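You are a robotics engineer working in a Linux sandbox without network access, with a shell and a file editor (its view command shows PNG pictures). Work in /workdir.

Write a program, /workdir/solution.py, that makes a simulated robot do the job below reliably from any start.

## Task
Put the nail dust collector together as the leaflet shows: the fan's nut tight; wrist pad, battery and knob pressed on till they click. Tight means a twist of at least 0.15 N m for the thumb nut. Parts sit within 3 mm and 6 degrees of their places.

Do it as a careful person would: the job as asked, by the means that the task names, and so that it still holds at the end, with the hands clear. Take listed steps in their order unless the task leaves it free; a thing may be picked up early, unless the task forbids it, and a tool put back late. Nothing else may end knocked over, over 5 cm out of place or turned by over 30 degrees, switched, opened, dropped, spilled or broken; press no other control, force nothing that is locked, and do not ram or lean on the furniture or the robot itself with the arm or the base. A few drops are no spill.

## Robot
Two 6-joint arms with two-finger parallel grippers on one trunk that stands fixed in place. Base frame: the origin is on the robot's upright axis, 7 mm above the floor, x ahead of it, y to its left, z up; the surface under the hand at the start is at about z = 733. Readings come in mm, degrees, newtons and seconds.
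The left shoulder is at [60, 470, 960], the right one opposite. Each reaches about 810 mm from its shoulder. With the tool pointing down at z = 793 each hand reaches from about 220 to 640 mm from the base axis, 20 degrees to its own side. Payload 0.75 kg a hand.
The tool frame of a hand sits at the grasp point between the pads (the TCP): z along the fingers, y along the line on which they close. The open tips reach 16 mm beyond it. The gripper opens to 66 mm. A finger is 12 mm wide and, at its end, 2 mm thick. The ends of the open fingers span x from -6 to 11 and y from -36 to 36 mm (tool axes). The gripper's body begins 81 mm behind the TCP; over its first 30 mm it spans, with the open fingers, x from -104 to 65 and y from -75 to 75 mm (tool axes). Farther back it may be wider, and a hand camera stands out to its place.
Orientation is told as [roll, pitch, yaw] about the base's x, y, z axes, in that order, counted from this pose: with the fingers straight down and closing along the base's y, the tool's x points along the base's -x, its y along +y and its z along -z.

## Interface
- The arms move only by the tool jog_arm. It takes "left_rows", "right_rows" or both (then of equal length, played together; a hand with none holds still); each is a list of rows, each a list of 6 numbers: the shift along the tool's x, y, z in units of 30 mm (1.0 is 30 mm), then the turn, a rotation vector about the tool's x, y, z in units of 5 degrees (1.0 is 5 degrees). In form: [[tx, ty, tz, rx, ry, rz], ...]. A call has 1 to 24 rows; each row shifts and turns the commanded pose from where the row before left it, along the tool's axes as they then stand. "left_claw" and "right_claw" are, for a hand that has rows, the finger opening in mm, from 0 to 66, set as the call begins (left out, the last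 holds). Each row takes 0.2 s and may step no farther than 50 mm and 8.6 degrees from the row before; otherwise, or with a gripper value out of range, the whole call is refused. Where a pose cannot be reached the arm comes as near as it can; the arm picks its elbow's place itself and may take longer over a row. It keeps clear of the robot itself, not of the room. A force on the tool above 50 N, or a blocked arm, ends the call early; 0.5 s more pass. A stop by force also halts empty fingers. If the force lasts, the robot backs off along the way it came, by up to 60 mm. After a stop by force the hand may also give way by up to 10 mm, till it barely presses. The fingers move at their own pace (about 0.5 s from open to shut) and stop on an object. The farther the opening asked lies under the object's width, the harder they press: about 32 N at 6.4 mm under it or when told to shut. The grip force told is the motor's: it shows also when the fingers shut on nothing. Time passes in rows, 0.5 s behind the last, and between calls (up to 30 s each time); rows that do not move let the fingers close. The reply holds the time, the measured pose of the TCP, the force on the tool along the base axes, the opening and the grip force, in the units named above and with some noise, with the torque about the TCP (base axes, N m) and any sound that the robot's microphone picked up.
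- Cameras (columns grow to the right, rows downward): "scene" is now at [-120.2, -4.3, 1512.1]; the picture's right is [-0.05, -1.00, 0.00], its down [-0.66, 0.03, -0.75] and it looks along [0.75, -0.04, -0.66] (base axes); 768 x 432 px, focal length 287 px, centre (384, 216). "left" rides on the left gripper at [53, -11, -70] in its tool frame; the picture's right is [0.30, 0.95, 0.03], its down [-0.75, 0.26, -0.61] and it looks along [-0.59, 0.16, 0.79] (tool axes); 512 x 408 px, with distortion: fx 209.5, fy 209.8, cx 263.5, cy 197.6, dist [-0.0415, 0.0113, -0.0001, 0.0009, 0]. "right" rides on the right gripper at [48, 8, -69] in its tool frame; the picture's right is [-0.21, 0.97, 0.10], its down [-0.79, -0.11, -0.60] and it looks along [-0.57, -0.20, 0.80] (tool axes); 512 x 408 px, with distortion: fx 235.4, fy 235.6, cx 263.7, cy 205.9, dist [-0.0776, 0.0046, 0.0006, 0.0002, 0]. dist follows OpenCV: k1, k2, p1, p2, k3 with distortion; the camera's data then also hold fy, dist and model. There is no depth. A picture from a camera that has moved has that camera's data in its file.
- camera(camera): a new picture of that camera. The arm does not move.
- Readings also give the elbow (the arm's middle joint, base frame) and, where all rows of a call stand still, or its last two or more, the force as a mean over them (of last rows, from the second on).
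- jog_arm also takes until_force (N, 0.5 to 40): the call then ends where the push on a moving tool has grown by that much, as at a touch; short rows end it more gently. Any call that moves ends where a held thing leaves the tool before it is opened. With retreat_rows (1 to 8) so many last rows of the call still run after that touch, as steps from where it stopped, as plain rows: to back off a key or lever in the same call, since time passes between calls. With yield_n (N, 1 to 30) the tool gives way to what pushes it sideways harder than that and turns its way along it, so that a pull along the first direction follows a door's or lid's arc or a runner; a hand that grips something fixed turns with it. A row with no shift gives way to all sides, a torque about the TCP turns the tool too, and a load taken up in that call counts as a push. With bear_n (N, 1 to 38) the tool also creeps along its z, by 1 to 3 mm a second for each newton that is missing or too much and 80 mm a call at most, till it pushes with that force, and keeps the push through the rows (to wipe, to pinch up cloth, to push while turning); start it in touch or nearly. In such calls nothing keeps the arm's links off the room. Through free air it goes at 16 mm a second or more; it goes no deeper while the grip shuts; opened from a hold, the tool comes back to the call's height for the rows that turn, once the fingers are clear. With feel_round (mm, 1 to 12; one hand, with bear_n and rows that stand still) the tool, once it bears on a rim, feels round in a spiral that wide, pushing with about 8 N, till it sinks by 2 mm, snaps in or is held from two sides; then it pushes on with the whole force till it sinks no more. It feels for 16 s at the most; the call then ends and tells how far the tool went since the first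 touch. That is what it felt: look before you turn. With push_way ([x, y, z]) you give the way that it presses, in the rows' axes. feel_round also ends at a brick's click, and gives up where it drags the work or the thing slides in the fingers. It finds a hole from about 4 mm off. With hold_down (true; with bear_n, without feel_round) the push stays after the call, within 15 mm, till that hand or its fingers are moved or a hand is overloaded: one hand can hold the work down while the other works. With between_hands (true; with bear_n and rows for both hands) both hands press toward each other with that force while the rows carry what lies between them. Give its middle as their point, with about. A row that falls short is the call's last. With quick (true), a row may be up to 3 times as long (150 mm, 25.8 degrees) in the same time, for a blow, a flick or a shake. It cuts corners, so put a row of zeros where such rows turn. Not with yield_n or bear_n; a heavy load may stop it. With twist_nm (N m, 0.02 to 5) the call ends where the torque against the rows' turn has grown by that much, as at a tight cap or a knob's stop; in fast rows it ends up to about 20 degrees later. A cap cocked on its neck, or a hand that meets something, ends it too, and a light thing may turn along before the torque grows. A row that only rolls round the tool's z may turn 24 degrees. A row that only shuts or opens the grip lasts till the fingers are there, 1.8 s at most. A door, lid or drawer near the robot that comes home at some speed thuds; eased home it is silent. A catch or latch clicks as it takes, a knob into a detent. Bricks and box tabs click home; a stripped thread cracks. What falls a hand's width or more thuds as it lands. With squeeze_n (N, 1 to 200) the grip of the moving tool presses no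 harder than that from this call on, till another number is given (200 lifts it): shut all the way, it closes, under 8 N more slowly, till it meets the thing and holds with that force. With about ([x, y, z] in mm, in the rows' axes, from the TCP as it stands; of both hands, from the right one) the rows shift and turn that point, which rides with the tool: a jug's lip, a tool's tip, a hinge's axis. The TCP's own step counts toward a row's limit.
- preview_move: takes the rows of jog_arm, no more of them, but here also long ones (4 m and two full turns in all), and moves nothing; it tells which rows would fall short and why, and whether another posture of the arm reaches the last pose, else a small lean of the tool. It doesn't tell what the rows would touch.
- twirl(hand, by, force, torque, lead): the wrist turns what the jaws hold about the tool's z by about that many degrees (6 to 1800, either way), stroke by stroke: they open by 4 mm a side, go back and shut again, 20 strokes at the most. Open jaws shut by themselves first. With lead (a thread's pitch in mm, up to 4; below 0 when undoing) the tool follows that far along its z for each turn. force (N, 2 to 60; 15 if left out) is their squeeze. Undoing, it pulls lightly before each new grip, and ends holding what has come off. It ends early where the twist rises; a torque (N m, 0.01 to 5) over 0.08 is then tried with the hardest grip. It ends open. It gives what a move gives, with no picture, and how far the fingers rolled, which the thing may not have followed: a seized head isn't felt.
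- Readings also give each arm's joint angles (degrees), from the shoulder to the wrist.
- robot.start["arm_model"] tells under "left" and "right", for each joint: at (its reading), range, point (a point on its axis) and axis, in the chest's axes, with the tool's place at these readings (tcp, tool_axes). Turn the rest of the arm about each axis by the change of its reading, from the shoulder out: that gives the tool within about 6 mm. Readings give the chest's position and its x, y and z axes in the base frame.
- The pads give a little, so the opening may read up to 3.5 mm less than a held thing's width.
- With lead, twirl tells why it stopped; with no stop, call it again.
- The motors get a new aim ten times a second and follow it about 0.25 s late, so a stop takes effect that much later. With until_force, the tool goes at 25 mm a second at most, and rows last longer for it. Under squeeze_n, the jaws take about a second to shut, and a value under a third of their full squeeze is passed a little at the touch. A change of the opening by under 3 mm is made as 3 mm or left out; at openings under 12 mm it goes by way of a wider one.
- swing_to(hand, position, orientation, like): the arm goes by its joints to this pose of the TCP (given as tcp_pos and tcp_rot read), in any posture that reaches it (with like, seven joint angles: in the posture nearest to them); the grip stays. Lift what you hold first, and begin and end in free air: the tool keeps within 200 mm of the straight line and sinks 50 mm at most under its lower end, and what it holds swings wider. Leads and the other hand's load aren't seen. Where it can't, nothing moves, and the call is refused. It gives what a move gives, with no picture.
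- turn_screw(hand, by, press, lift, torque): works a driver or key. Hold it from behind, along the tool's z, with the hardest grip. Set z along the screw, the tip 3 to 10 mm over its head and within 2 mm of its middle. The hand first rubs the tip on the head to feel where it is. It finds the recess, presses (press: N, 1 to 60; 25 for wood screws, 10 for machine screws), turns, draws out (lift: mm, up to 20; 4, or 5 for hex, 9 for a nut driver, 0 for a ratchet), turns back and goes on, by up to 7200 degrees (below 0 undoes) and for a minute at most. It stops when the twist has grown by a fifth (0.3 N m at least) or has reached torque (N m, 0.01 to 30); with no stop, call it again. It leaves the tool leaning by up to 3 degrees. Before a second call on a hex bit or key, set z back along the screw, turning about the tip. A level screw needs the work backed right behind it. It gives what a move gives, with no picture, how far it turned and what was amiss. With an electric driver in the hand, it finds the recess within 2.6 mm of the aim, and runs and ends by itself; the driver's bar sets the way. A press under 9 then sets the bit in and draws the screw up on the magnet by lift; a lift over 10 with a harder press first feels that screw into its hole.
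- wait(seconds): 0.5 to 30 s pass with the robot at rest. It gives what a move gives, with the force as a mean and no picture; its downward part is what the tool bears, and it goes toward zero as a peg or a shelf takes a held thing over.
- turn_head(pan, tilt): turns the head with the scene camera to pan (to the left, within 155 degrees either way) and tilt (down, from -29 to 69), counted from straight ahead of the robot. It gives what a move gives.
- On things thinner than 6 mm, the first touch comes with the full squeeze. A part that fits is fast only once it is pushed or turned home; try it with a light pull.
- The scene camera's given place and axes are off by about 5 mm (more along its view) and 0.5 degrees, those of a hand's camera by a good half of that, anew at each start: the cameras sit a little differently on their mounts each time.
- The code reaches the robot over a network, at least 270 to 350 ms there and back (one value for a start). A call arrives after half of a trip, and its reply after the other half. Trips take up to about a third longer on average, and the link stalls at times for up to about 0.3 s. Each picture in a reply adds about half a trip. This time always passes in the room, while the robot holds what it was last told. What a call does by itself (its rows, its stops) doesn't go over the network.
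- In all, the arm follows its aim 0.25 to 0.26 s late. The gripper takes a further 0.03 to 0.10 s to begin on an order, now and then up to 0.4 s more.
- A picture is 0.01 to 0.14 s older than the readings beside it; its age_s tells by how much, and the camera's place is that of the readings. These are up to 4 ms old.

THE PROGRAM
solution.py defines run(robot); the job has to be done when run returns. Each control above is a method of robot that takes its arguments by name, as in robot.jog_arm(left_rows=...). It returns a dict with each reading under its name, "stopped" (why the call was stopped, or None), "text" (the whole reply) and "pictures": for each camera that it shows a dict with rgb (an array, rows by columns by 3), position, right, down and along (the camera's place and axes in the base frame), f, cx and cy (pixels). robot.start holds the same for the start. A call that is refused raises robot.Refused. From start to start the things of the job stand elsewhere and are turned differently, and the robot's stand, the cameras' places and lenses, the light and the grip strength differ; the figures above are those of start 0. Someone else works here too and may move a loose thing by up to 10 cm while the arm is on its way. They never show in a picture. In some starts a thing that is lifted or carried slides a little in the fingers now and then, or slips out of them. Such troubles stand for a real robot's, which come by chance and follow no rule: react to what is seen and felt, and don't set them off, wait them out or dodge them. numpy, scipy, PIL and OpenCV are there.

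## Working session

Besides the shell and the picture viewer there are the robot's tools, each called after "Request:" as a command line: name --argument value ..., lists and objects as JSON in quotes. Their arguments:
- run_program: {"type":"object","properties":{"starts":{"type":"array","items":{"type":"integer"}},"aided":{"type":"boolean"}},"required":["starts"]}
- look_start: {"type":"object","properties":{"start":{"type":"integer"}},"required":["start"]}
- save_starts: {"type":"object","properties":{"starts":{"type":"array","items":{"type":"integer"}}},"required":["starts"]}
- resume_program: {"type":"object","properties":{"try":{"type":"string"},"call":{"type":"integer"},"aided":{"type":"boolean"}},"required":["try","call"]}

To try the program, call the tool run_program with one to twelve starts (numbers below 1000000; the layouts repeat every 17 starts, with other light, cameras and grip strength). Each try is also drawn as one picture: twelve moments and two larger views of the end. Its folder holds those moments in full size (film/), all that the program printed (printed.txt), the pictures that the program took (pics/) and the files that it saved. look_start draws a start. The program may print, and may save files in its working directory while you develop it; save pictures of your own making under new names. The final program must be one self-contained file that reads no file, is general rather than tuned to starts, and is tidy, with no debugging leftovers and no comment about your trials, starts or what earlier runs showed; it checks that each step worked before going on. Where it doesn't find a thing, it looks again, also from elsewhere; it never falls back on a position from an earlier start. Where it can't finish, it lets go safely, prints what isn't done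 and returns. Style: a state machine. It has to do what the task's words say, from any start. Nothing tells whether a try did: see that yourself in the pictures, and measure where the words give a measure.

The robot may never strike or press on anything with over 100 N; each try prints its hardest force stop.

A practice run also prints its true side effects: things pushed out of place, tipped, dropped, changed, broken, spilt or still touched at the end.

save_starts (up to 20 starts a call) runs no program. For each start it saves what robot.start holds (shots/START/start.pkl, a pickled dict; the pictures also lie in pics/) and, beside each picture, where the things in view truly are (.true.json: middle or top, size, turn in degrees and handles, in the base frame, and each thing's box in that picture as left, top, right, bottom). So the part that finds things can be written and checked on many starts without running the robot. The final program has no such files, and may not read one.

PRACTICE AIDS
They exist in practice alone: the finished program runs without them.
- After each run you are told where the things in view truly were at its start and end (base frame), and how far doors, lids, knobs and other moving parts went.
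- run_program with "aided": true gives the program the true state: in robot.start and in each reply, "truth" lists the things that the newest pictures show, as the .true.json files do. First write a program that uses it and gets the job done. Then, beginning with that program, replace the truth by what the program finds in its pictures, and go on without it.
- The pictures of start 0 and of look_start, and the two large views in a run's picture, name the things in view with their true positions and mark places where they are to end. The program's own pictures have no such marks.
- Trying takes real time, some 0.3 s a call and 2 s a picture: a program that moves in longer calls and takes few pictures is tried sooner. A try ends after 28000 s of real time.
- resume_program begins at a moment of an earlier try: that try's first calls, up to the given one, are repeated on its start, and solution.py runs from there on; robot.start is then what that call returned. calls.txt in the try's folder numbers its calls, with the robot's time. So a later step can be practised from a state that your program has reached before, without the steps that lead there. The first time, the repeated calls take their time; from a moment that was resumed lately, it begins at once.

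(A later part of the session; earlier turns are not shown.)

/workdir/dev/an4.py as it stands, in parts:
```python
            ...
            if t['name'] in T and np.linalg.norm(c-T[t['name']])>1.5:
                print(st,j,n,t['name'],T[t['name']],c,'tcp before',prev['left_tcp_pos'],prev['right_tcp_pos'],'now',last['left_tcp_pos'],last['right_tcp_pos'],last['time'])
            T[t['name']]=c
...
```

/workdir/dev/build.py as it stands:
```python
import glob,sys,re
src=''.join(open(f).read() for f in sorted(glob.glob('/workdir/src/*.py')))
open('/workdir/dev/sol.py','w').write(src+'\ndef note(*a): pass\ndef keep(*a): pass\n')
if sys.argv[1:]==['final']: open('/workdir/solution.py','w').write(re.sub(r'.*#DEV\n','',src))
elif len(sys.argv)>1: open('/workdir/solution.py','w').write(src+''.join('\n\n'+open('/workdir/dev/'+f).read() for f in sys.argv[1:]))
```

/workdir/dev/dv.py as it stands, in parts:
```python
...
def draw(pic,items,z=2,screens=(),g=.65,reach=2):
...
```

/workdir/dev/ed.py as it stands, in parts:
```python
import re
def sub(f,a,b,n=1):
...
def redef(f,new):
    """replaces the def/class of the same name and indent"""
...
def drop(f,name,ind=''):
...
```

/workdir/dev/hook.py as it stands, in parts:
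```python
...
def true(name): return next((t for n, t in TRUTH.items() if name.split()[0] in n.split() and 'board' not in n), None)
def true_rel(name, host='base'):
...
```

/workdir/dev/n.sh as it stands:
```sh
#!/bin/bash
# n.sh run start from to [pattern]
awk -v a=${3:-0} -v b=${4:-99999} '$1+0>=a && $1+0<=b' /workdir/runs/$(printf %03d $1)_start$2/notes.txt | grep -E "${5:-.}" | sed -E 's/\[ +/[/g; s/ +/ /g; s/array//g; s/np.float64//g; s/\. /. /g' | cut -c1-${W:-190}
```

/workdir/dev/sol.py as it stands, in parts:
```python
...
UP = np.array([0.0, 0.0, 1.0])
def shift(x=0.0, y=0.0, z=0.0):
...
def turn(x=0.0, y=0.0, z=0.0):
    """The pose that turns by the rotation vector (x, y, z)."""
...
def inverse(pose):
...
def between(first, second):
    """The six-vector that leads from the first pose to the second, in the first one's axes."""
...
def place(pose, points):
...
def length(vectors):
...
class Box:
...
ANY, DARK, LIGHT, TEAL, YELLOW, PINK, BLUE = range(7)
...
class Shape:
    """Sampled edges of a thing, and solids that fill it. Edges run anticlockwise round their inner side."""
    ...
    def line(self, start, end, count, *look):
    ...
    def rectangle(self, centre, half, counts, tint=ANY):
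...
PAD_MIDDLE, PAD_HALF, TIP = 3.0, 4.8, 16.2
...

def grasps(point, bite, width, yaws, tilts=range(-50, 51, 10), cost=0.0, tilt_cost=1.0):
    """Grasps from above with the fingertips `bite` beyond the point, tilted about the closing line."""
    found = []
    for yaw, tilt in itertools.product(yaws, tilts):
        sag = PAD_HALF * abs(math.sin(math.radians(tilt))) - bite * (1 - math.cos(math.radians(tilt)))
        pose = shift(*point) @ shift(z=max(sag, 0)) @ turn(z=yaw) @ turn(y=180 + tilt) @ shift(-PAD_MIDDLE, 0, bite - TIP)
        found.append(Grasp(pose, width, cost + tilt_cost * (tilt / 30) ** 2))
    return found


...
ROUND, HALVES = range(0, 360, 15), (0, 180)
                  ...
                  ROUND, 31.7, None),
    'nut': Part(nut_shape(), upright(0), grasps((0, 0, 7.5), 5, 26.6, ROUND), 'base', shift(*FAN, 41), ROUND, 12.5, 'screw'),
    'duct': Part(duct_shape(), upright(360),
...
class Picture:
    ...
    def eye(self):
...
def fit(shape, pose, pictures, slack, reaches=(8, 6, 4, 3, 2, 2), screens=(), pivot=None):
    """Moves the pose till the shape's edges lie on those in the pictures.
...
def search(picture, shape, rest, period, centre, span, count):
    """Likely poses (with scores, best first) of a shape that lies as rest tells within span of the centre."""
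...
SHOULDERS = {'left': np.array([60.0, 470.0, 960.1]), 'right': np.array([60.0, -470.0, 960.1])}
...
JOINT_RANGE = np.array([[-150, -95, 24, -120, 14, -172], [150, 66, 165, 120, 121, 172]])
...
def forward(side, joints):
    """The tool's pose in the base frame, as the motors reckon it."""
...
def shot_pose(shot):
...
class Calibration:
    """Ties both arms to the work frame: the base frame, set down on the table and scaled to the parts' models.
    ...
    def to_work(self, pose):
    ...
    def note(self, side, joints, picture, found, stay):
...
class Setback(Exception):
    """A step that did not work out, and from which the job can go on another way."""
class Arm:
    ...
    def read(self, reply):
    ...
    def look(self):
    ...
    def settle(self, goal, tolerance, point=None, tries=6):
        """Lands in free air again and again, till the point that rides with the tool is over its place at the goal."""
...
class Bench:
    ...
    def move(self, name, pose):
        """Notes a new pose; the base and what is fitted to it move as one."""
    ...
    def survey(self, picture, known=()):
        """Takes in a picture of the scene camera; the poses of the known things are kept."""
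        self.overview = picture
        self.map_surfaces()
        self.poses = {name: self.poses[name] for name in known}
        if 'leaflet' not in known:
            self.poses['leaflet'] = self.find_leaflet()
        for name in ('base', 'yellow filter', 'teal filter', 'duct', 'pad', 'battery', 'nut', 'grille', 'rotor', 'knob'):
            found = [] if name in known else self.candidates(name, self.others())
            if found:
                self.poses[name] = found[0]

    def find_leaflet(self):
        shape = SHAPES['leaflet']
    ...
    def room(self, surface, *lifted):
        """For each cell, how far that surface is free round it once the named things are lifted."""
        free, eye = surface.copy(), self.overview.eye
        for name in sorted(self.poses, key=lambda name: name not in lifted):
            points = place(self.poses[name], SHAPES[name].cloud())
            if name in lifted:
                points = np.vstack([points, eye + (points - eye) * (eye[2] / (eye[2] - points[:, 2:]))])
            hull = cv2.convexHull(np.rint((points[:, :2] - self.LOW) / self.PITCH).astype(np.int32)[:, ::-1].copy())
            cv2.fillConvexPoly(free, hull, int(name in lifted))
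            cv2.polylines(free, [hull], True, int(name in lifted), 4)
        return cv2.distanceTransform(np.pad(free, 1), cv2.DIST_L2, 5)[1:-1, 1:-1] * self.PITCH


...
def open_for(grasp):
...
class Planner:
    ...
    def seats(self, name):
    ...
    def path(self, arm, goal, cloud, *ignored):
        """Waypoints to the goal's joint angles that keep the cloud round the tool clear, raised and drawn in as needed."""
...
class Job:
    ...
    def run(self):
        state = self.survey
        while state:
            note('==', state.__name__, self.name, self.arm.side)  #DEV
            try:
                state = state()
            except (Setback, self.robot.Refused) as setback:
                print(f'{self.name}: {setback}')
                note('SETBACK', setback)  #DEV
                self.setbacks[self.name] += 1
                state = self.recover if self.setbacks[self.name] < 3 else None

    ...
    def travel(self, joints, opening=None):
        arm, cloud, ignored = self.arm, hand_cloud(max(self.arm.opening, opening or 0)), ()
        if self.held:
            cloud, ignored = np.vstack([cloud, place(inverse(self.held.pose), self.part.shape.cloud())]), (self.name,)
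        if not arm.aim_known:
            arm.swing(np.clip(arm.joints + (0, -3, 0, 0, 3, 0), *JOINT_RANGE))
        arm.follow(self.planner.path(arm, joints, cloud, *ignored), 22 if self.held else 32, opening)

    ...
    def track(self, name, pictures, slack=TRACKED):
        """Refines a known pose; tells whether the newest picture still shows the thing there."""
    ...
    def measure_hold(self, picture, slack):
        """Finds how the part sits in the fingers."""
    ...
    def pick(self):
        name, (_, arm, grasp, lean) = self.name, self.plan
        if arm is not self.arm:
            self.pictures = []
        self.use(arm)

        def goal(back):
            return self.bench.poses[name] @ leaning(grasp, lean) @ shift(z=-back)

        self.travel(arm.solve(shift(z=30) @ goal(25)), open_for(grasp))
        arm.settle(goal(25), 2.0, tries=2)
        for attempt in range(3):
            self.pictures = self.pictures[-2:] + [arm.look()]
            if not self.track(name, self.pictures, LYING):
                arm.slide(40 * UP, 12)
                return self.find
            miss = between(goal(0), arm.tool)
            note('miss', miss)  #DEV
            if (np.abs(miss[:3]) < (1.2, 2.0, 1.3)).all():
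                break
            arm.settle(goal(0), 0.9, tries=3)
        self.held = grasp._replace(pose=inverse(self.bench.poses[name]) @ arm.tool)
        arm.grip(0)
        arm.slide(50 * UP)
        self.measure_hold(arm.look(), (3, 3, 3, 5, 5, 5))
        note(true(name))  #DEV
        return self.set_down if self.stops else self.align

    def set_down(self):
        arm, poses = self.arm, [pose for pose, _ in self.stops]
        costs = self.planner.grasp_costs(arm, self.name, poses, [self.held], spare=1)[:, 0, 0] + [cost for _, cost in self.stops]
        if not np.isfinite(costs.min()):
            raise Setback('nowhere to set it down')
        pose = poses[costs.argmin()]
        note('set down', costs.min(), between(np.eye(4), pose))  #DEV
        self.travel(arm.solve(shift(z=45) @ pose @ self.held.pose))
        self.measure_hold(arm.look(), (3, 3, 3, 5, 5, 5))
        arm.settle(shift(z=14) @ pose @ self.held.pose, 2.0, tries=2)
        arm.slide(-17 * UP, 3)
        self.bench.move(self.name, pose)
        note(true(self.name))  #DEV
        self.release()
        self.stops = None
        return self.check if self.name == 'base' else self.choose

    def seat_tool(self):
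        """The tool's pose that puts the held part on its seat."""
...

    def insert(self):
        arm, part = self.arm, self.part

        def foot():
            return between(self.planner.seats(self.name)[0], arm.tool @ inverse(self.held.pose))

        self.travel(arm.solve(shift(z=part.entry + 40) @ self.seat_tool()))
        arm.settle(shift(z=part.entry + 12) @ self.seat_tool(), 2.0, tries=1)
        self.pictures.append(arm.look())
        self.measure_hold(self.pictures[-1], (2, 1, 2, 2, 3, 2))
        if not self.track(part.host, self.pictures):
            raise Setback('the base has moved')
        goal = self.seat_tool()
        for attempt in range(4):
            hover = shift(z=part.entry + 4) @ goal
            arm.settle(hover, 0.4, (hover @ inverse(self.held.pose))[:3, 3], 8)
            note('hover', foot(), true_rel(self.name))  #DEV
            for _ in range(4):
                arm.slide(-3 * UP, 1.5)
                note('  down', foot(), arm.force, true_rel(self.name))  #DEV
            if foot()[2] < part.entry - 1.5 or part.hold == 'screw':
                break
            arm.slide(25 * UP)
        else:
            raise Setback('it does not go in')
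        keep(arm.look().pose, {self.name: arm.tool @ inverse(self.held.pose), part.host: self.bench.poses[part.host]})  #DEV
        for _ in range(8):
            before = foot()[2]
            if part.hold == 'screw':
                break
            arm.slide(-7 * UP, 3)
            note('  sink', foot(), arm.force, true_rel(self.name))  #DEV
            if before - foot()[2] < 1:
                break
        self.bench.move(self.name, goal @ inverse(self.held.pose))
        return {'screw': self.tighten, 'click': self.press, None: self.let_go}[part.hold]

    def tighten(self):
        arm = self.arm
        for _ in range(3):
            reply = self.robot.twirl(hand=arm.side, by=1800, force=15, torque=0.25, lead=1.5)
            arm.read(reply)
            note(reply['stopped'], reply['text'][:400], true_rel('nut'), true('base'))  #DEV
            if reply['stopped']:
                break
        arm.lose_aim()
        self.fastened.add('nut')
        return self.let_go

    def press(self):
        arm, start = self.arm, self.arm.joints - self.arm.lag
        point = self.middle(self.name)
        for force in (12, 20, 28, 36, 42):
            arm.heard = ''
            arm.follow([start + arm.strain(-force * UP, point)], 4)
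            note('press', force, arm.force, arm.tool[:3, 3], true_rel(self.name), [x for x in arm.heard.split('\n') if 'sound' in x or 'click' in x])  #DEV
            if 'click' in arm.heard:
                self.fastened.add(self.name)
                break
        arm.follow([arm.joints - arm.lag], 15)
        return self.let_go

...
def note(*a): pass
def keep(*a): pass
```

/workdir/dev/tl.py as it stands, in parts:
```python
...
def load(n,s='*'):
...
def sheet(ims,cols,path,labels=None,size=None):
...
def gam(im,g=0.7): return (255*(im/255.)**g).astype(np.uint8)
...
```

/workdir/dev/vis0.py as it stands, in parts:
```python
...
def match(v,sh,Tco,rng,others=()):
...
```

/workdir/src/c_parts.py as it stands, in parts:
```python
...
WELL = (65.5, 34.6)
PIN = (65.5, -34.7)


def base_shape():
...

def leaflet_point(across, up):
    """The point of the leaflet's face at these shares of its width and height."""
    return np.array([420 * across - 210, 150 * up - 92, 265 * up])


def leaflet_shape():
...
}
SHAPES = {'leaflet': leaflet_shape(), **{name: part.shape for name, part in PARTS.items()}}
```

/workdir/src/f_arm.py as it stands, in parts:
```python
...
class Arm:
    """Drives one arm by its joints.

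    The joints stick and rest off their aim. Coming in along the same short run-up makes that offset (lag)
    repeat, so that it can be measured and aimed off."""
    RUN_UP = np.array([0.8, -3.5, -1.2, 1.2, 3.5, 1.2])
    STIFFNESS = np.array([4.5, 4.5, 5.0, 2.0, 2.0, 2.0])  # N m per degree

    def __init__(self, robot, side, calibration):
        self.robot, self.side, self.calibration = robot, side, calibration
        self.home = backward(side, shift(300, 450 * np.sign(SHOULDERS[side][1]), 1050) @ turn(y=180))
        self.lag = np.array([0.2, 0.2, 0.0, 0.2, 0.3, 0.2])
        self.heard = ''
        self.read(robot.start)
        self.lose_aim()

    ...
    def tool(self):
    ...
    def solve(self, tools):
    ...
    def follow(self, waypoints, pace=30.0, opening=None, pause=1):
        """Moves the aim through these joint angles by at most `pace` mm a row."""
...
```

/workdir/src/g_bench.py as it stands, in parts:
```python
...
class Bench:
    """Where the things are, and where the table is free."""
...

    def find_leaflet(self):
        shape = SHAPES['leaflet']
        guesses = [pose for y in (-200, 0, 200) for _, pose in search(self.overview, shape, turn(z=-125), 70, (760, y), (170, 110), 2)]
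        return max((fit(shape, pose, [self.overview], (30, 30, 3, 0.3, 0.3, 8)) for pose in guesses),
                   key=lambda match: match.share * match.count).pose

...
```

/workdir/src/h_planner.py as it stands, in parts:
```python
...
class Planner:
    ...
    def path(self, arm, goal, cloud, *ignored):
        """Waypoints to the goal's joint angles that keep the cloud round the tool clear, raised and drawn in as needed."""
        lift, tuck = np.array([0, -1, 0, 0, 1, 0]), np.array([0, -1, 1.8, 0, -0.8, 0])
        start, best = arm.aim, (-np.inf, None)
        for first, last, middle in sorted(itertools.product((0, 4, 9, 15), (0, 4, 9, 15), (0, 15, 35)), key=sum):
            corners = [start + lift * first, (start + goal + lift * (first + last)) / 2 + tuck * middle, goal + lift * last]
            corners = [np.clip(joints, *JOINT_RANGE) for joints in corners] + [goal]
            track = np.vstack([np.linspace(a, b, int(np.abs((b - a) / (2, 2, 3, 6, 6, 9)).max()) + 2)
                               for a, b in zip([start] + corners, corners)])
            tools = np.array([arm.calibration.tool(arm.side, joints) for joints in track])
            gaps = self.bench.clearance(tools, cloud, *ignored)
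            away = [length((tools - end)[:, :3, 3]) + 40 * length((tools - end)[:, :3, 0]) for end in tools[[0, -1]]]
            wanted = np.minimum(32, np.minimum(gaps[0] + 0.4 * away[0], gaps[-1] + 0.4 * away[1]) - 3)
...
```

View /workdir/pics/a.png

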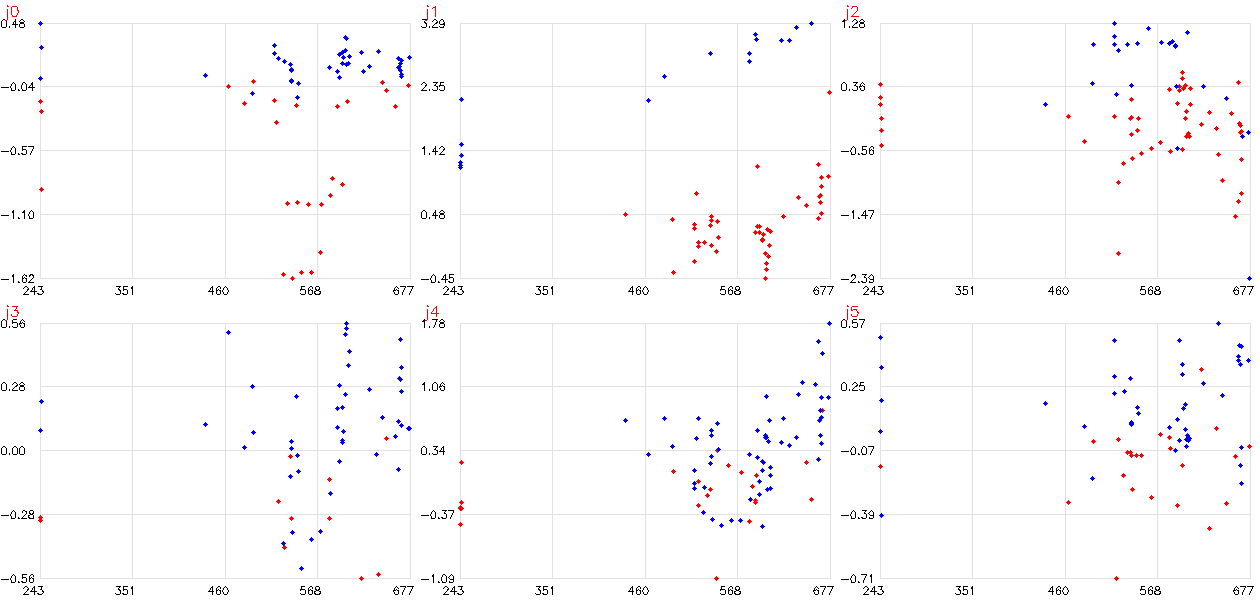

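```bash
cd /workdir/dev && cat > e1.py <<'E'
from ed import *
f='f_arm.py'
sub(f,'''    The joints stick and rest off their aim. Coming in along the same short run-up makes that offset (lag)
    repeat, so that it can be measured and aimed off."""
    RUN_UP = np.array([0.8, -3.5, -1.2, 1.2, 3.5, 1.2])
''','''    The joints stick and rest off their aim. Coming in along the same short run-up makes that offset (lag)
    repeat, so that it can be measured and aimed off; and a joint that is left alone stays where it is."""
    RUN_UP = np.array([1.2, 0.0, -2.2, 1.8, 1.8, 1.8])
    SCATTER = 0.1  # degrees by which a joint misses after its run-up
''')
sub(f,"self.lag = np.array([0.2, 0.2, 0.0, 0.2, 0.3, 0.2])","self.lag = self.trail(self.home, -self.RUN_UP)")
drop(f,'land','    '); drop(f,'settle','    ')
redef(f,'''
    def slide(self, vector, pace=8.0):
        """Moves the tool along a straight line."""
        shares = np.linspace(0, 1, math.ceil(length(vector) / 20) + 1)[1:]
        self.glide([self.solve(shift(*np.multiply(vector, share)) @ self.tool) for share in shares], pace)

    def trail(self, joints, heading):
        """About how far the joints rest from their aim after a move in these directions."""
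        reach = length((forward(self.side, joints)[:3, 3] - SHOULDERS[self.side])[:2])
        return np.where(np.less(heading, 0), (0.15, reach / 205, 1.0, 0.15, 0.3, 0.15), (-0.15, 0.3, -0.1, -0.25, -0.25, -0.15))

    def glide(self, waypoints, pace=8.0, opening=None):
        """Takes the joints themselves through the waypoints, with the aim running ahead of them."""
        aims, at = [], self.joints
        offset = np.clip(at - self.aim, self.trail(at, 1), self.trail(at, -1))
        for goal in np.clip(waypoints, JOINT_RANGE[0] - 2, JOINT_RANGE[1] + 2):
            before, offset = offset, np.where(np.abs(goal - at) > 0.15, self.trail(goal, goal - at), offset)
            aims += [at - offset] * int(np.abs(offset - before).max() > 0.35) + [goal - offset]
            at = goal
        self.follow(aims, pace, opening)

    def arc(self, joints, goal, point, height):
        """The joint angles with the shoulder turned so that the point, which rides with the tool, is that high
        over where it is when the tool is at the goal."""
        joints, local, step = joints.copy(), place(inverse(goal), point), np.eye(6)[1]
        for _ in range(3):
            here, there = (place(self.calibration.tool(self.side, angles), local)[2] for angles in (joints, joints + step))
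            joints += step * (point[2] + height - here) / (there - here)
        return joints

    def line_up(self, goal, point, tolerance):
        """Sets the other joints so that the shoulder alone can take the tool to the goal.

        tolerance: how far the point may be off, and how far the tool may be tilted and turned."""
        scale = np.array(tolerance)[[0, 0, 0, 1, 1, 2]] * (1, 1, 0.1, 1, 1, 1)

        def error(joints):
            return between(shift(*point), self.calibration.tool(self.side, joints) @ inverse(goal) @ shift(*point)) / scale

        for attempt in range(10):
            joints = self.arc(self.joints, goal, point, 0)
            miss = error(joints)
            note('  line', miss * scale * 10) if attempt else None  #DEV
            if length(miss) < 1 + attempt / 8:
                break
            slopes = np.array([error(joints + step) - miss for step in np.eye(6) * 0.1]).T * 10
            slopes -= np.outer(slopes[:, 1], slopes[2] / slopes[2, 1])
            options = []
            for moved in itertools.product((0, 1), (0,), *[(0, 1)] * 4):
                change = -np.linalg.pinv(slopes * moved) @ miss
                risk = length(miss + slopes @ change) ** 2 + np.square(slopes * moved * self.SCATTER).sum()
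                options += [(risk, np.array(moved), change)] * any(moved)
            _, moved, change = min(options, key=lambda option: option[0])
            aim = np.where(moved, self.joints + change - self.lag, self.aim)
            self.follow([aim + self.RUN_UP * moved * share for share in (1, 1, 1, 0.6, 0.25, 0)])
            note('  moved', moved, (self.joints - aim - self.lag) * moved * 10)  #DEV
            self.lag += (self.joints - aim - self.lag) * moved * 0.6
        note('lined', attempt, miss * scale)  #DEV

    def dip(self, goal, point, height=0.0):
        """Lowers the shoulder till the point is that high over its place; tells how high it then is."""
        self.follow([self.aim + self.arc(self.joints, goal, point, height) - self.joints], 2.5)
        note('dip', height, place(self.tool @ inverse(goal), point) - point, self.force)  #DEV
        return place(self.tool @ inverse(goal), point)[2] - point[2]

    def hover(self, goal, point, height):
        """Comes down to where a dip by that height leads to the goal."""
        joints = self.arc(self.solve(goal), goal, point, height)
        if self.joints[1] > joints[1] - 0.8:
            self.glide([self.solve(shift(z=height + 14) @ goal)])
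        self.glide([joints], 5)
''')
f='h_planner.py'
sub(f,"start, best = arm.aim,","start, best = arm.joints,")
f='c_parts.py'
sub(f,'''def leaflet_point(''','''def board_shape():
    shape = Shape(Box((-139, -146, -20), (139, 146, BOARD)))
    shape.rectangle((0, 0, BOARD), (137.5, 144.7), (28, 28), BLUE)
    return shape


def leaflet_point(''')
sub(f,"PIN = (65.5, -34.7)\n","PIN = (65.5, -34.7)\nBOARD = 5.5  # thickness of the two boards on the table\n")
sub(f,"SHAPES = {'leaflet': leaflet_shape(), ","BOARDS = {'left board': 1, 'right board': -1}\nSHAPES = {'leaflet': leaflet_shape(), **dict.fromkeys(BOARDS, board_shape()), ")
f='g_bench.py'
sub(f,'''    def find_leaflet(self):
''','''    def find_board(self, name):
        shape = SHAPES[name]
        guesses = [pose for _, pose in search(self.overview, shape, turn(z=-120), 60, (470, 310 * BOARDS[name]), (140, 200), 4)]
        return max((fit(shape, pose, [self.overview], (30, 30, 0.1, 0.1, 0.1, 8), (4, 3, 2, 2)) for pose in guesses),
                   key=lambda match: match.share * match.count).pose

    def find_leaflet(self):
''')
E
python e1.py && python build.py && cat > q3.py <<'E'
from dv import *
ims=[]
for s in (0,2,4,5,9,11,13,16):
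    st=pickle.load(open(f'../shots/{s}/start.pkl','rb')); c=Calibration(st); b=Bench(); S=st['pictures']['scene']; b.overview=p=Picture(S,c.to_work(shot_pose(S)))
    ims.append(draw(p,[(SHAPES[n],b.find_board(n)) for n in BOARDS],2,g=1)[380:720,360:1160])
sheet(ims,2,'a.png',None,(700,297))
E
python q3.py
```

```text
(no output)
```

View /workdir/pics/a.png

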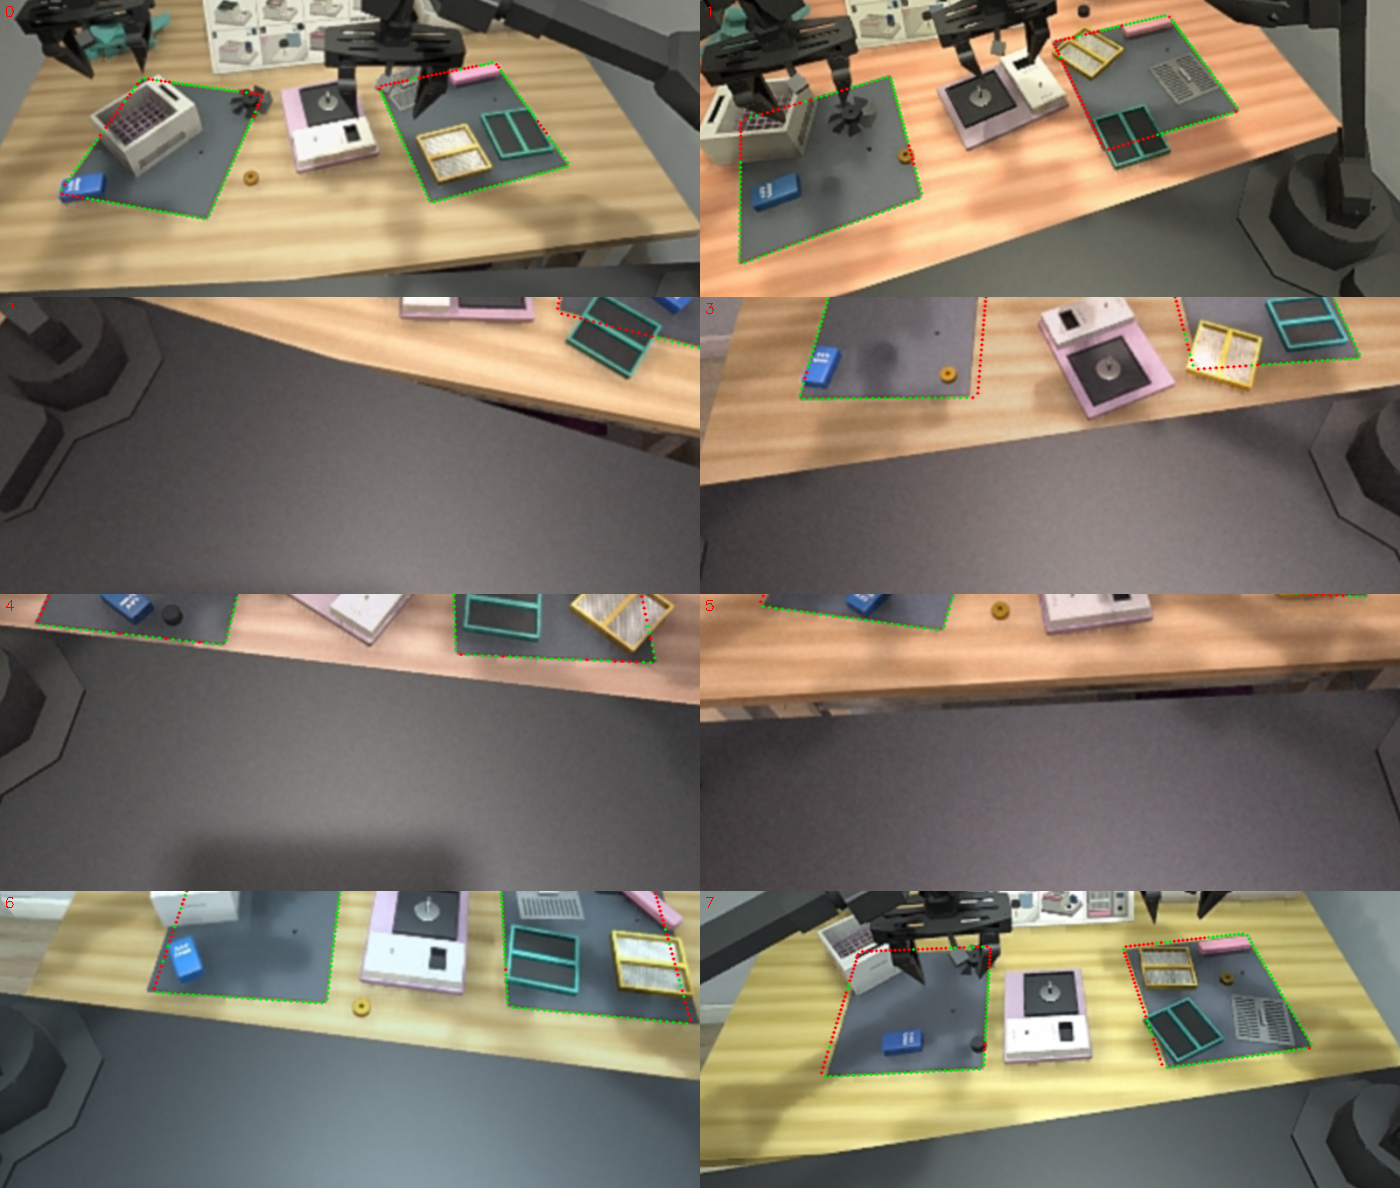

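```bash
cd /workdir/dev && cat > e2.py <<'E'
from ed import *
f='g_bench.py'
sub(f,'''                self.poses[name] = found[0]
''','''                self.poses[name] = found[0]
        self.poses.update({name: self.find_board(name) for name in BOARDS})
''')
sub(f,'''        return max((fit(shape, pose, [self.overview], (30, 30, 0.1,''','''        return max((fit(shape, shift(z=-2) @ pose, [self.overview], (30, 30, 0.1,''')
sub(f,"for name in sorted(self.poses, key=lambda name: name not in lifted):","for name in sorted(self.poses.keys() - BOARDS.keys(), key=lambda name: name not in lifted):")
f='i_job.py'
sub(f,"arm.follow(self.planner.path(arm, joints, cloud, *ignored), 22 if self.held else 32, opening)","arm.glide(self.planner.path(arm, joints, cloud, *ignored), 22 if self.held else 32, opening)")
sub(f,"self.setbacks[self.name] < 3","self.setbacks[self.name] < 4")
sub(f,'''        self.travel(arm.solve(shift(z=30) @ goal(25)), open_for(grasp))
        arm.settle(goal(25), 2.0, tries=2)
''','''        self.travel(arm.solve(shift(z=25) @ goal(25)), open_for(grasp))
        arm.glide([arm.solve(shift(z=10) @ goal(15))])
''')
sub(f,'''            arm.settle(goal(0), 0.9, tries=3)
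''','''            tips = place(goal(0), (PAD_MIDDLE, 0, TIP - 3))
            arm.hover(goal(0), tips, 10)
            arm.line_up(goal(0), tips, (0.8, 2.0, 2.0))
            arm.dip(goal(0), tips)
''')
sub(f,'''        arm.settle(shift(z=14) @ pose @ self.held.pose, 2.0, tries=2)
        arm.slide(-17 * UP, 3)
''','''        goal = pose @ self.held.pose
        arm.hover(goal, goal[:3, 3], 14)
        arm.line_up(goal, goal[:3, 3], (4, 1.5, 4))
        arm.dip(goal, goal[:3, 3], -3)
''')
redef(f,'''
    def insert(self):
        arm, part = self.arm, self.part

        def foot():
            return between(self.planner.seats(self.name)[0], arm.tool @ inverse(self.held.pose))

        self.travel(arm.solve(shift(z=part.entry + 35) @ self.seat_tool()))
        arm.glide([arm.solve(shift(z=part.entry + 20) @ self.seat_tool())])
        self.pictures.append(arm.look())
        self.measure_hold(self.pictures[-1], (2, 1, 2, 2, 3, 2))
        if not self.track(part.host, self.pictures):
            raise Setback('the base has moved')
        goal = self.seat_tool()
        entry = shift(z=part.entry) @ goal
        point = (entry @ inverse(self.held.pose))[:3, 3]
        for attempt in range(4):
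            arm.hover(entry, point, 9)
            arm.line_up(entry, point, (0.35, 1.2, 0.4 if len(part.turns) < 3 else 10))
            arm.dip(entry, point, 2)
            note('hover', foot(), true_rel(self.name))  #DEV
            height = arm.dip(entry, point, -5)
            note('  down', foot(), true_rel(self.name))  #DEV
            if height < -2 or part.hold == 'screw':
                break
        else:
            raise Setback('it does not go in')
        keep(arm.look().pose, {self.name: arm.tool @ inverse(self.held.pose), part.host: self.bench.poses[part.host]})  #DEV
        for _ in range(8):
            before = foot()[2]
            if part.hold == 'screw':
                break
            arm.glide([arm.solve(shift(z=max(before - 8, -3)) @ goal)], 3)
            note('  sink', foot(), arm.force, true_rel(self.name))  #DEV
            if before - foot()[2] < 1:
                break
        self.bench.move(self.name, goal @ inverse(self.held.pose))
        return {'screw': self.tighten, 'click': self.press, None: self.let_go}[part.hold]
''')
sub(f,"note(reply['stopped'], reply['text'][:400], true_rel('nut'), true('base'))","note(reply['stopped'], reply['text'].split('head pan')[1], true_rel('nut'), true('base')['yaw'])")
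sub(f,"arm, start = self.arm, self.arm.joints - self.arm.lag\n","arm, start = self.arm, self.arm.joints - self.arm.trail(self.arm.joints, (0, 1, 1, 0, -1, 0))\n")
sub(f,"arm.follow([arm.joints - arm.lag], 15)","arm.follow([arm.joints], 15)")
f='c_parts.py'
sub(f,"def grasps(point, bite, width, yaws, tilts=range(-50, 51, 10), cost=0.0, tilt_cost=1.0):","def grasps(point, bite, width, yaws, tilts=range(-50, 51, 10), cost=0.0, tilt_cost=1.0, across=PAD_MIDDLE):")
sub(f,"shift(-PAD_MIDDLE, 0, bite - TIP)","shift(-across, 0, bite - TIP)")
sub(f,"grasps((0, 0, 7.5), 5, 26.6, ROUND)","grasps((0, 0, 7.5), 5, 26.6, ROUND, across=0.7)")
E
python e2.py && python build.py hook.py && python -c "import ast;ast.parse(open('/workdir/solution.py').read())" && python -m pyflakes sol.py 2>/dev/null | head
```

```text
(no output)
```

Request:
run_program --starts '[3,7]' --aided true

```text
start 3: the program ran to its end; ended at 202 s after 87 calls; force stops 0; side effects: dc fan is still touched; picture: runs/011_start3/film.png
truly, at the start (base frame, mm): dust collector base middle [443.0, -115.0, 770.0], turned 3.0 degrees; black fan rotor middle [472.0, 108.0, 759.0], turned 43.0 degrees; white fan duct middle [520.0, 298.0, 787.0], turned -117.0 degrees; teal carbon filter middle [411.0, -445.0, 757.0], turned 9.0 degrees; yellow pleated filter middle [517.0, -273.0, 757.0], turned 98.0 degrees; metal grille middle [407.0, -315.0, 757.0], turned -174.0 degrees; thumb nut middle [318.0, 83.0, 756.0], turned -83.0 degrees; pink wrist pad middle [569.0, -411.0, 767.0], turned 100.0 degrees; blue battery pack middle [351.0, 178.0, 761.0], turned -177.0 degrees; black speed knob middle [512.0, -436.0, 758.0], turned 179.0 degrees; duct board middle [392.0, 202.0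, 751.0], turned -86.0 degrees; filter board middle [462.0, -363.0, 753.0], turned -81.0 degrees; leaflet middle [715.0, -21.0, 877.0], turned -84.0 degrees
truly, at the end (base frame, mm): dust collector base middle [442.0, -113.0, 770.0], turned 3.0 degrees; black fan rotor middle [404.0, -105.0, 805.0], turned -14.0 degrees; white fan duct middle [520.0, 298.0, 787.0], turned -117.0 degrees; teal carbon filter middle [411.0, -445.0, 757.0], turned 9.0 degrees; yellow pleated filter middle [517.0, -273.0, 757.0], turned 98.0 degrees; metal grille middle [407.0, -315.0, 757.0], turned -174.0 degrees; thumb nut middle [318.0, 83.0, 756.0], turned -83.0 degrees; pink wrist pad middle [569.0, -411.0, 767.0], turned 100.0 degrees; blue battery pack middle [351.0, 178.0, 761.0], turned -177.0 degrees; black speed knob middle [512.0, -436.0, 758.0], turned 179.0 degrees; filter board middle [462.0, -363.0, 753.0], turned -81.0 degrees; duct board middle [392.0, 202.0, 751.0], turned -86.0 degrees; leaflet middle [715.0, -21.0, 877.0], turned -84.0 degrees
rotor: it does not go in

start 7: the program ran to its end; ended at 726 s after 235 calls; force stops 0; side effects: none; picture: runs/011_start7/film.png
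truly, at the start (base frame, mm): dust collector base middle [368.0, -100.0, 772.0], turned 108.0 degrees; black fan rotor middle [578.0, 143.0, 761.0], turned 144.0 degrees; white fan duct middle [488.0, 333.0, 789.0], turned 140.0 degrees; teal carbon filter middle [381.0, -331.0, 759.0], turned -166.0 degrees; yellow pleated filter middle [425.0, -468.0, 759.0], turned -77.0 degrees; metal grille middle [546.0, -219.0, 758.0], turned -69.0 degrees; thumb nut middle [378.0, 127.0, 758.0], turned 135.0 degrees; pink wrist pad middle [550.0, -299.0, 767.0], turned 161.0 degrees; blue battery pack middle [341.0, 181.0, 763.0], turned -32.0 degrees; black speed knob middle [667.0, -406.0, 754.0], turned -105.0 degrees; duct board middle [465.0, 215.0, 753.0], turned -89.0 degrees; filter board middle [485.0, -379.0, 755.0], turned -76.0 degrees
truly, at the end (base frame, mm): dust collector base middle [370.0, -103.0, 772.0], turned 101.0 degrees; black fan rotor middle [366.0, -141.0, 777.0], turned 101.0 degrees; white fan duct middle [377.0, -140.0, 800.0], turned 101.0 degrees; teal carbon filter middle [381.0, -331.0, 759.0], turned -166.0 degrees; yellow pleated filter middle [425.0, -468.0, 759.0], turned -77.0 degrees; metal grille middle [546.0, -219.0, 758.0], turned -69.0 degrees; thumb nut middle [366.0, -141.0, 794.0], turned -136.0 degrees; pink wrist pad middle [550.0, -299.0, 767.0], turned 161.0 degrees; blue battery pack middle [340.0, 182.0, 763.0], turned -32.0 degrees; black speed knob middle [667.0, -406.0, 754.0], turned -105.0 degrees; filter board middle [485.0, -379.0, 755.0], turned -76.0 degrees; duct board middle [465.0, 215.0, 753.0], turned -89.0 degrees; leaflet middle [775.0, -81.0, 879.0], turned -91.0 degrees
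teal filter: no grasp reaches it
teal filter: no grasp reaches it
teal filter: no grasp reaches it
teal filter: no grasp reaches it
```

```bash
cd /workdir && dev/n.sh 11 3 38 70 | grep -v track; echo; W=330 dev/n.sh 11 7 50 230 | grep -vE "track|moved|  line| line |recognise"
```

```text
38 == prepare rotor left
38 plan 3.33 left tilt 30.00 lean 0 at [-7.7 4.5 27.1]
38 == pick rotor left
41 miss [6.5 0.4 -27.3 -0.3 0.2 -0.2]
43 moved [0 0 0 1 1 1] [-0. -0. 0. -3.3 -3.3 3. ]
43 line [6.5 -5.7 0. -2.5 5. 0.3]
43 lined 1 [0.6 -0.6 0. -0.3 0.5 0. ]
44 dip 0.00 [0.4 0. 0.7] [-3.9 4.2 0.6]
45 miss [0.8 0.1 -0.4 0.1 -0.3 -0.5]
48 hold 0.81 108 [0. -0.1 -0. -0.2 -0.1 0.4] w 31.10
48 {'name': 'black fan rotor', 'centre': [472.0, 108.0, 807.0], 'size': [85.0, 86.0, 19.0], 'yaw': 43.0, 'tilt': 0, 'foot_top_z': [798.0, 816.0]}
48 == align rotor left
50 hold 0.71 108 [0. -0.1 -0.1 -0. -0. -0.2] w 31.10
50 == insert rotor left
53 hold 0.68 111 [-0.4 0.8 -0. 2.5 0.3 -5.1] w 30.10
55 moved [0 0 1 0 0 1] [-0. 0. 0.8 -0. 0. -2.6]
55 line [-14.1 4.2 -0. -0.2 2.2 5.1]
56 moved [0 0 1 1 0 1] [-0. 0. 12.2 3.3 -0. -2.8]
56 line [-1. 4.2 0. -3.7 -3.6 4.3]
57 moved [0 0 0 0 1 1] [-0. 0. 0. -0. 2.1 1.8]
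57 line [1.5 0.8 0. -3.3 -3.5 2.4]
57 lined 3 [0.2 0.1 0. -0.3 -0.3 0.2]
58 dip 2 [0. -0.1 -0.8] [-0.4 0.5 1.1]
58 hover [-0.1 -0.1 30.9 -0.3 -0.4 -14.8] ('TRUE', ([-37.6, 10.2, 62.8]), -15.0, 0)
59 dip -5 [0.8 -1.2 -0.4] [-3.2 5.8 6.1]
59 down [0.6 -1.3 31.3 -0.6 -0.6 -14.9] ('TRUE', ([-37.7, 9.2, 62.8]), -16.0, 0)
62 moved [0 0 1 0 0 1] [-0. 0. -3. -0. -0. -1.4]
62 line [7.6 -10.5 -0. 3.2 -7.9 -13.6]
63 moved [0 0 1 0 0 1] [-0. 0. -0.8 0. -0. -0.2]
63 line [-0.9 -8.2 -0. -2.9 -3.1 0.4]
64 moved [0 0 0 0 1 1] [-0. 0. 0. 0. -0.8 -0.1]
64 line [-19.5 8.7 0. 3.8 -4.5 -7.1]
65 moved [0 0 1 1 0 1] [-0. 0. 1. 1.5 -0. 0.8]
65 line [12. 0.5 -0. -3.5 -6.2 6.3]
66 moved [0 0 0 1 1 1] [0. 0. 0. 4.3 -9.6 -0.8]
66 line [27.6 13.1 -0. -4.9 -8.2 2.7]
67 moved [0 0 0 1 0 1] [0. 0. 0. -4.4 0. 3.8]
67 line [-8.4 5. 0. -0.9 -0.8 -9.5]
68 moved [0 0 1 1 0 1] [-0. 0. 3.8 0.7 0. -2.4]
68 line [-16.3 -3.8 0. -2.7 -1.8 -8. ]
69 moved [0 0 1 1 0 1] [-0. 0. -4.4 -2.6 0. 0.3]
69 line [-7.8 -9.9 -0. -3.9 -2.2 -2.1]
70 moved [0 0 0 1 1 1] [-0. 0. 0. -3.8 7.3 2.7]
70 line [-23.5 23.9 0. 3.2 1.7 1.5]

51 miss [-7.4 -0.4 -22.9 0.3 -0.2 -0.1]
54 lined 2 [0.5 -0.6 -0. -0.4 0.3 0.4]
55 dip 0.00 [0.1 -1.3 0.2] [-2.4 1.4 2. ]
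56 miss [-0.2 -1. -0.1 0.3 0.4 -0.8]
59 hold 0.77 108 [-0.3 1.2 0.9 0.4 -0.4 0.4] w 31.40
59 {'name': 'black fan rotor', 'centre': [580.0, 142.0, 811.0], 'size': [84.0, 85.0, 19.0], 'yaw': 144.0, 'tilt': 0, 'foot_top_z': [801.0, 820.0]}
59 == align rotor left
62 hold 0.62 110 [0. 0.2 -0.2 0.3 0.7 0. ] w 31.40
62 == insert rotor left
65 hold 0.67 110 [-0.3 -0.1 0.1 0.1 0.6 0.5] w 31.40
73 lined 7 [-0.2 0.3 -0. 0.1 0.3 -0.2]
74 dip 2 [0.6 -1.5 4.9] [-0.5 2. 0.2]
74 hover [-1.7 -0.4 36.6 -0.3 0.4 -120.2] ('TRUE', ([-40. , 10.8, 68.3]), -18.0, 1)
75 dip -5 [-0.2 0.5 -3.2] [-1.6 5.5 0.5]
75 down [0.5 -0.2 28.5 0.4 0.1 -120.1] ('TRUE', ([-37.7, 11.2, 60. ]), -18.0, 1)
77 sink [1.3 -0.6 18.6 0.3 -0.1 -120.2] [1. -1.2 2.1] ('TRUE', ([-37.7, 11.2, 49.7]), -18.0, 0)
78 sink [0.1 -0.2 9.8 0. -0.1 -120. ] [-2.4 6.1 0.4] ('TRUE', ([-37.7, 11.2, 41.4]), -18.0, 1)
79 sink [-0. -0.1 0.9 0. -0.1 -120.1] [-2.6 5.9 2.4] ('TRUE', ([-37.7, 11.2, 32.1]), -18.0, 1)
80 sink [-1.5 -0.4 0.2 -0.5 0.1 -120. ] [-2.1 4.8 3.5] ('TRUE', ([-38.7, 11.5, 32.1]), -18.0, 0)
80 == let_go rotor left
83 == check rotor left
85 check 0.73 153 [0.4 -0.7 -0.3 -0.5 -0.2 -0.3] ('TRUE', ([-38.7, 11.5, 32.1]), -18.0, 0)
85 == choose rotor left
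88 == find nut left
92 == prepare nut left
92 relay inf 14.87 60
92 plan 14.87 right tilt 40.00 lean 0 at [-1.7 -6.4 18.4]
92 == pick nut left
97 miss [-6.8 -1.5 -24.5 1.3 -1. -1.1]
100 lined 2 [0.2 -0.4 -0. -0.4 -0.2 -0.3]
101 dip 0.00 [0.7 0.6 1.2] [-2.4 -3.3 1.9]
102 miss [-1.6 -0.4 0.1 0.6 0.1 -0.3]
106 lined 2 [-0.1 -0.4 -0. -0.1 0.2 0.3]
107 dip 0.00 [1.3 2. 4.9] [-0.4 -0.1 1.5]
108 miss [-4.8 -0.8 -2.1 -0.2 -0.6 -0.4]
110 lined 0 [-0.6 0.3 -0. 0.3 0. 0. ]
111 dip 0.00 [0.7 0.7 0.9] [-3.2 -5.7 2.6]
114 hold 0.92 37 [0.1 0.4 0.4 -0.2 -0.1 0.2] w 23.70
114 {'name': 'thumb nut', 'centre': [377.0, 125.0, 807.0], 'size': [26.0, 26.0, 12.0], 'yaw': 137.0, 'tilt': 0, 'foot_top_z': [801.0, 813.0]}
114 == set_down nut right
114 set down 9.79 [296. -552. 0. 0. 0. 0.]
118 hold 0.97 37 [-0.3 -0.1 0.4 0. 0.2 -0. ] w 23.70
120 lined 1 [2. -2.8 0. -0.1 -0.4 0.2]
121 dip -3 [2.4 -4.7 0.2] [-3.8 -1.6 16.5]
121 {'name': 'thumb nut', 'centre': [297.0, -537.0, 752.0], 'size': [26.0, 26.0, 12.0], 'yaw': 139.0, 'tilt': 1, 'foot_top_z': [746.0, 759.0]}
123 == choose nut right
125 == find nut right
129 == prepare nut right
129 plan 2.37 right tilt 0.00 lean 0 at [0.6 -0.3 18.7]
129 == pick nut right
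132 miss [-2. 0.5 -27.5 0.3 -0.8 -0.2]
133 lined 0 [-0.4 -0. 0. 0.1 -0. -0.2]
134 dip 0.00 [-1. -0.5 -1. ] [1.6 0.3 4.2]
135 miss [0.7 -0.9 1.2 -0. -0.7 0.1]
138 hold 0.98 45 [1. 0.8 0.7 0.4 -0.7 -0.1] w 23.30
138 {'name': 'thumb nut', 'centre': [296.0, -540.0, 800.0], 'size': [26.0, 26.0, 12.0], 'yaw': 131.0, 'tilt': 1, 'foot_top_z': [793.0, 806.0]}
138 == align nut right
141 hold 0.72 46 [0.1 0.1 -0.2 -0.1 -0.6 -0. ] w 23.30
141 == insert nut right
144 hold 0.96 46 [-0.1 -0. 0.1 -0.1 0.1 0. ] w 23.30
151 lined 6 [-0.4 -0.3 0. -0.1 0.2 0.3]
152 dip 2 [2. 2.4 5.1] [-0.9 -0.1 1.1]
152 hover [1.7 -2.6 17.6 -0.8 -0.6 0.3] ('TRUE', ([-36.4, 8.6, 65.2]), 131.0, 2)
153 dip -5 [0.1 -0.1 -4.1] [0.1 1.4 1.2]
153 down [-0.1 -0. 8.4 0.2 0. 0.3] ('TRUE', ([-38.4, 12.5, 55.9]), 131.0, 0)
154 == tighten nut right
155 None , tilt: [0.0, 48.0]
156 None , tilt: [0.0, 48.0]
157 None , tilt: [0.0, 48.0]
157 == let_go nut right
159 == check nut right
162 check 0.53 76 [-0.1 -0.5 2.2 -0.5 -0.1 0. ] ('TRUE', ([-37.8, 11.6, 49.7]), 123.0, 0)
162 == choose nut right
164 == find duct right
169 == prepare duct left
169 plan 4.46 left tilt 30.00 lean -7 at [4.7 68.1 67.9]
169 == pick duct left
172 miss [8.8 -1.9 -25. 0.1 0.3 0. ]
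175 lined 2 [-0.6 0.4 0. 0.5 0.3 -0.2]
176 dip 0.00 [1.9 -0.2 2.1] [-2.2 0.2 2. ]
177 miss [3.2 -0.9 -1.3 0.3 -0.3 -0.1]
180 lined 1 [-0.4 -0. 0. -0.3 -0. 0. ]
181 dip 0.00 [0.1 -0.2 1.6] [0.1 -0.5 -0.2]
182 miss [0.9 0.2 -1.1 0. 0.4 0. ]
185 hold 0.96 111 [-0.8 1.2 0.7 6.4 -0.7 0.2] w 7.00
185 {'name': 'white fan duct', 'centre': [491.0, 328.0, 831.0], 'size': [117.0, 139.0, 74.0], 'yaw': 137.0, 'tilt': 6, 'foot_top_z': [786.0, 876.0]}
185 == align duct left
187 hold 0.88 110 [0. 0.1 -0. 0.3 -0.2 0. ] w 7.00
187 == insert duct left
190 hold 0.95 112 [-0. 0.1 0.1 0.2 0.1 0. ] w 7.00
199 lined 7 [0.1 -0.4 0. -0.4 -0.2 0.1]
200 dip 2 [-0.4 0.2 -2.4] [0.1 0.4 0.1]
200 hover [0.3 0.3 3. 0. 0.3 0.1] ('TRUE', ([-34.7, 0.4, 60. ]), 0.0, 2)
201 dip -5 [-0.4 0.3 -2.4] [0.9 -1.1 -0.2]
201 down [0.4 0.3 3. 0. 0.3 0.2] ('TRUE', ([-34.7, 0.4, 60. ]), 0.0, 2)
203 sink [-1. 0.2 1.2 -0.1 0.4 0.1] [-1.2 1.6 3.6] ('TRUE', ([-36.7, 0.8, 58. ]), 0.0, 2)
204 sink [-1.1 0.1 1.2 -0.1 0.4 0.1] [-0.4 2. 3.2] ('TRUE', ([-36.7, 0.8, 58. ]), 0.0, 2)
204 == let_go duct left
207 == check duct left
209 check 0.93 259 [-0.5 -0.1 1.5 -0.2 0.2 0.4] ('TRUE', ([-39. , 0.2, 55.9]), 0.0, 0)
209 == choose duct left
212 == find teal filter left
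217 == prepare teal filter right
217 relay inf inf 74
217 SETBACK no grasp reaches it
217 == recover teal filter right
217 == choose teal filter right
219 == find teal filter right
223 == prepare teal filter right
223 relay inf inf 74
223 SETBACK no grasp reaches it
223 == recover teal filter right
223 == choose teal filter right
225 == find teal filter right
229 == prepare teal filter right
229 relay inf inf 74
229 SETBACK no grasp reaches it
229 == recover teal filter right
229 == choose teal filter right
```

```bash
cd /workdir/dev && python - <<'E'
from dv import *
L=load(11,7)
for i in (153,155,156,157):
    o=L[i][2]; print(o['time'],o['right_tcp_pos'],o['right_tcp_rot'],o['right_grip_width'],o['right_moment'],o['right_wrist_force'],'|',o['text'].split('head pan')[1][20:].replace('\n',' | '),[(t['name'],t['centre'],t['yaw']) for t in o.get('truth') or () if t['name'] in('thumb nut','dust collector base')])
print([k for k in L[155][2] if 'left' not in k and 'right' not in k])
sheet([gam(L[i][2]['pictures'][L[i][1]['camera']]['rgb']) for i in (144,154,162,190,209,217)],3,'a.png')
E
```

```text
356.0 [371.2, -143.3, 809.6] [-0.6, 0.0, 79.7] 23.3 [-0.15, -0.06, -0.02] [0.1, 1.4, 1.2] |  [('dust collector base', [369.0, -101.0, 772.0], 108.0), ('thumb nut', [369.0, -140.0, 800.0], -121.0)]
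423.4 [372.0, -143.4, 811.1] [0.1, -0.7, -97.7] 36.6 [0.02, 0.03, 0.02] [-1.3, -2.2, 0.5] | fingers rolled: 540.0 | strokes: 9 [('dust collector base', [369.0, -102.0, 772.0], 108.0), ('thumb nut', [370.0, -141.0, 798.0], 60.0)]
491.1 [369.3, -140.7, 804.3] [-0.1, -0.9, -105.3] 57.4 [0.05, -0.04, 0.01] [-2.9, -2.7, 1.4] | fingers rolled: 820.0 | strokes: 5 [('dust collector base', [367.0, -103.0, 772.0], 104.0), ('thumb nut', [365.0, -142.0, 795.0], -39.0)]
555.5 [368.9, -140.5, 799.8] [-0.2, -0.9, -113.7] 65.5 [0.07, -0.08, 0.01] [-3.6, -4.3, 0.2] | fingers rolled: 720.0 | strokes: 4 [('dust collector base', [369.0, -100.0, 772.0], 101.0), ('thumb nut', [365.0, -138.0, 794.0], -136.0)]
['stopped', 'text', 'time', 'chest position', 'chest axes', 'head pan, tilt', 'fingers rolled', 'strokes', 'truth', 'pictures']
```

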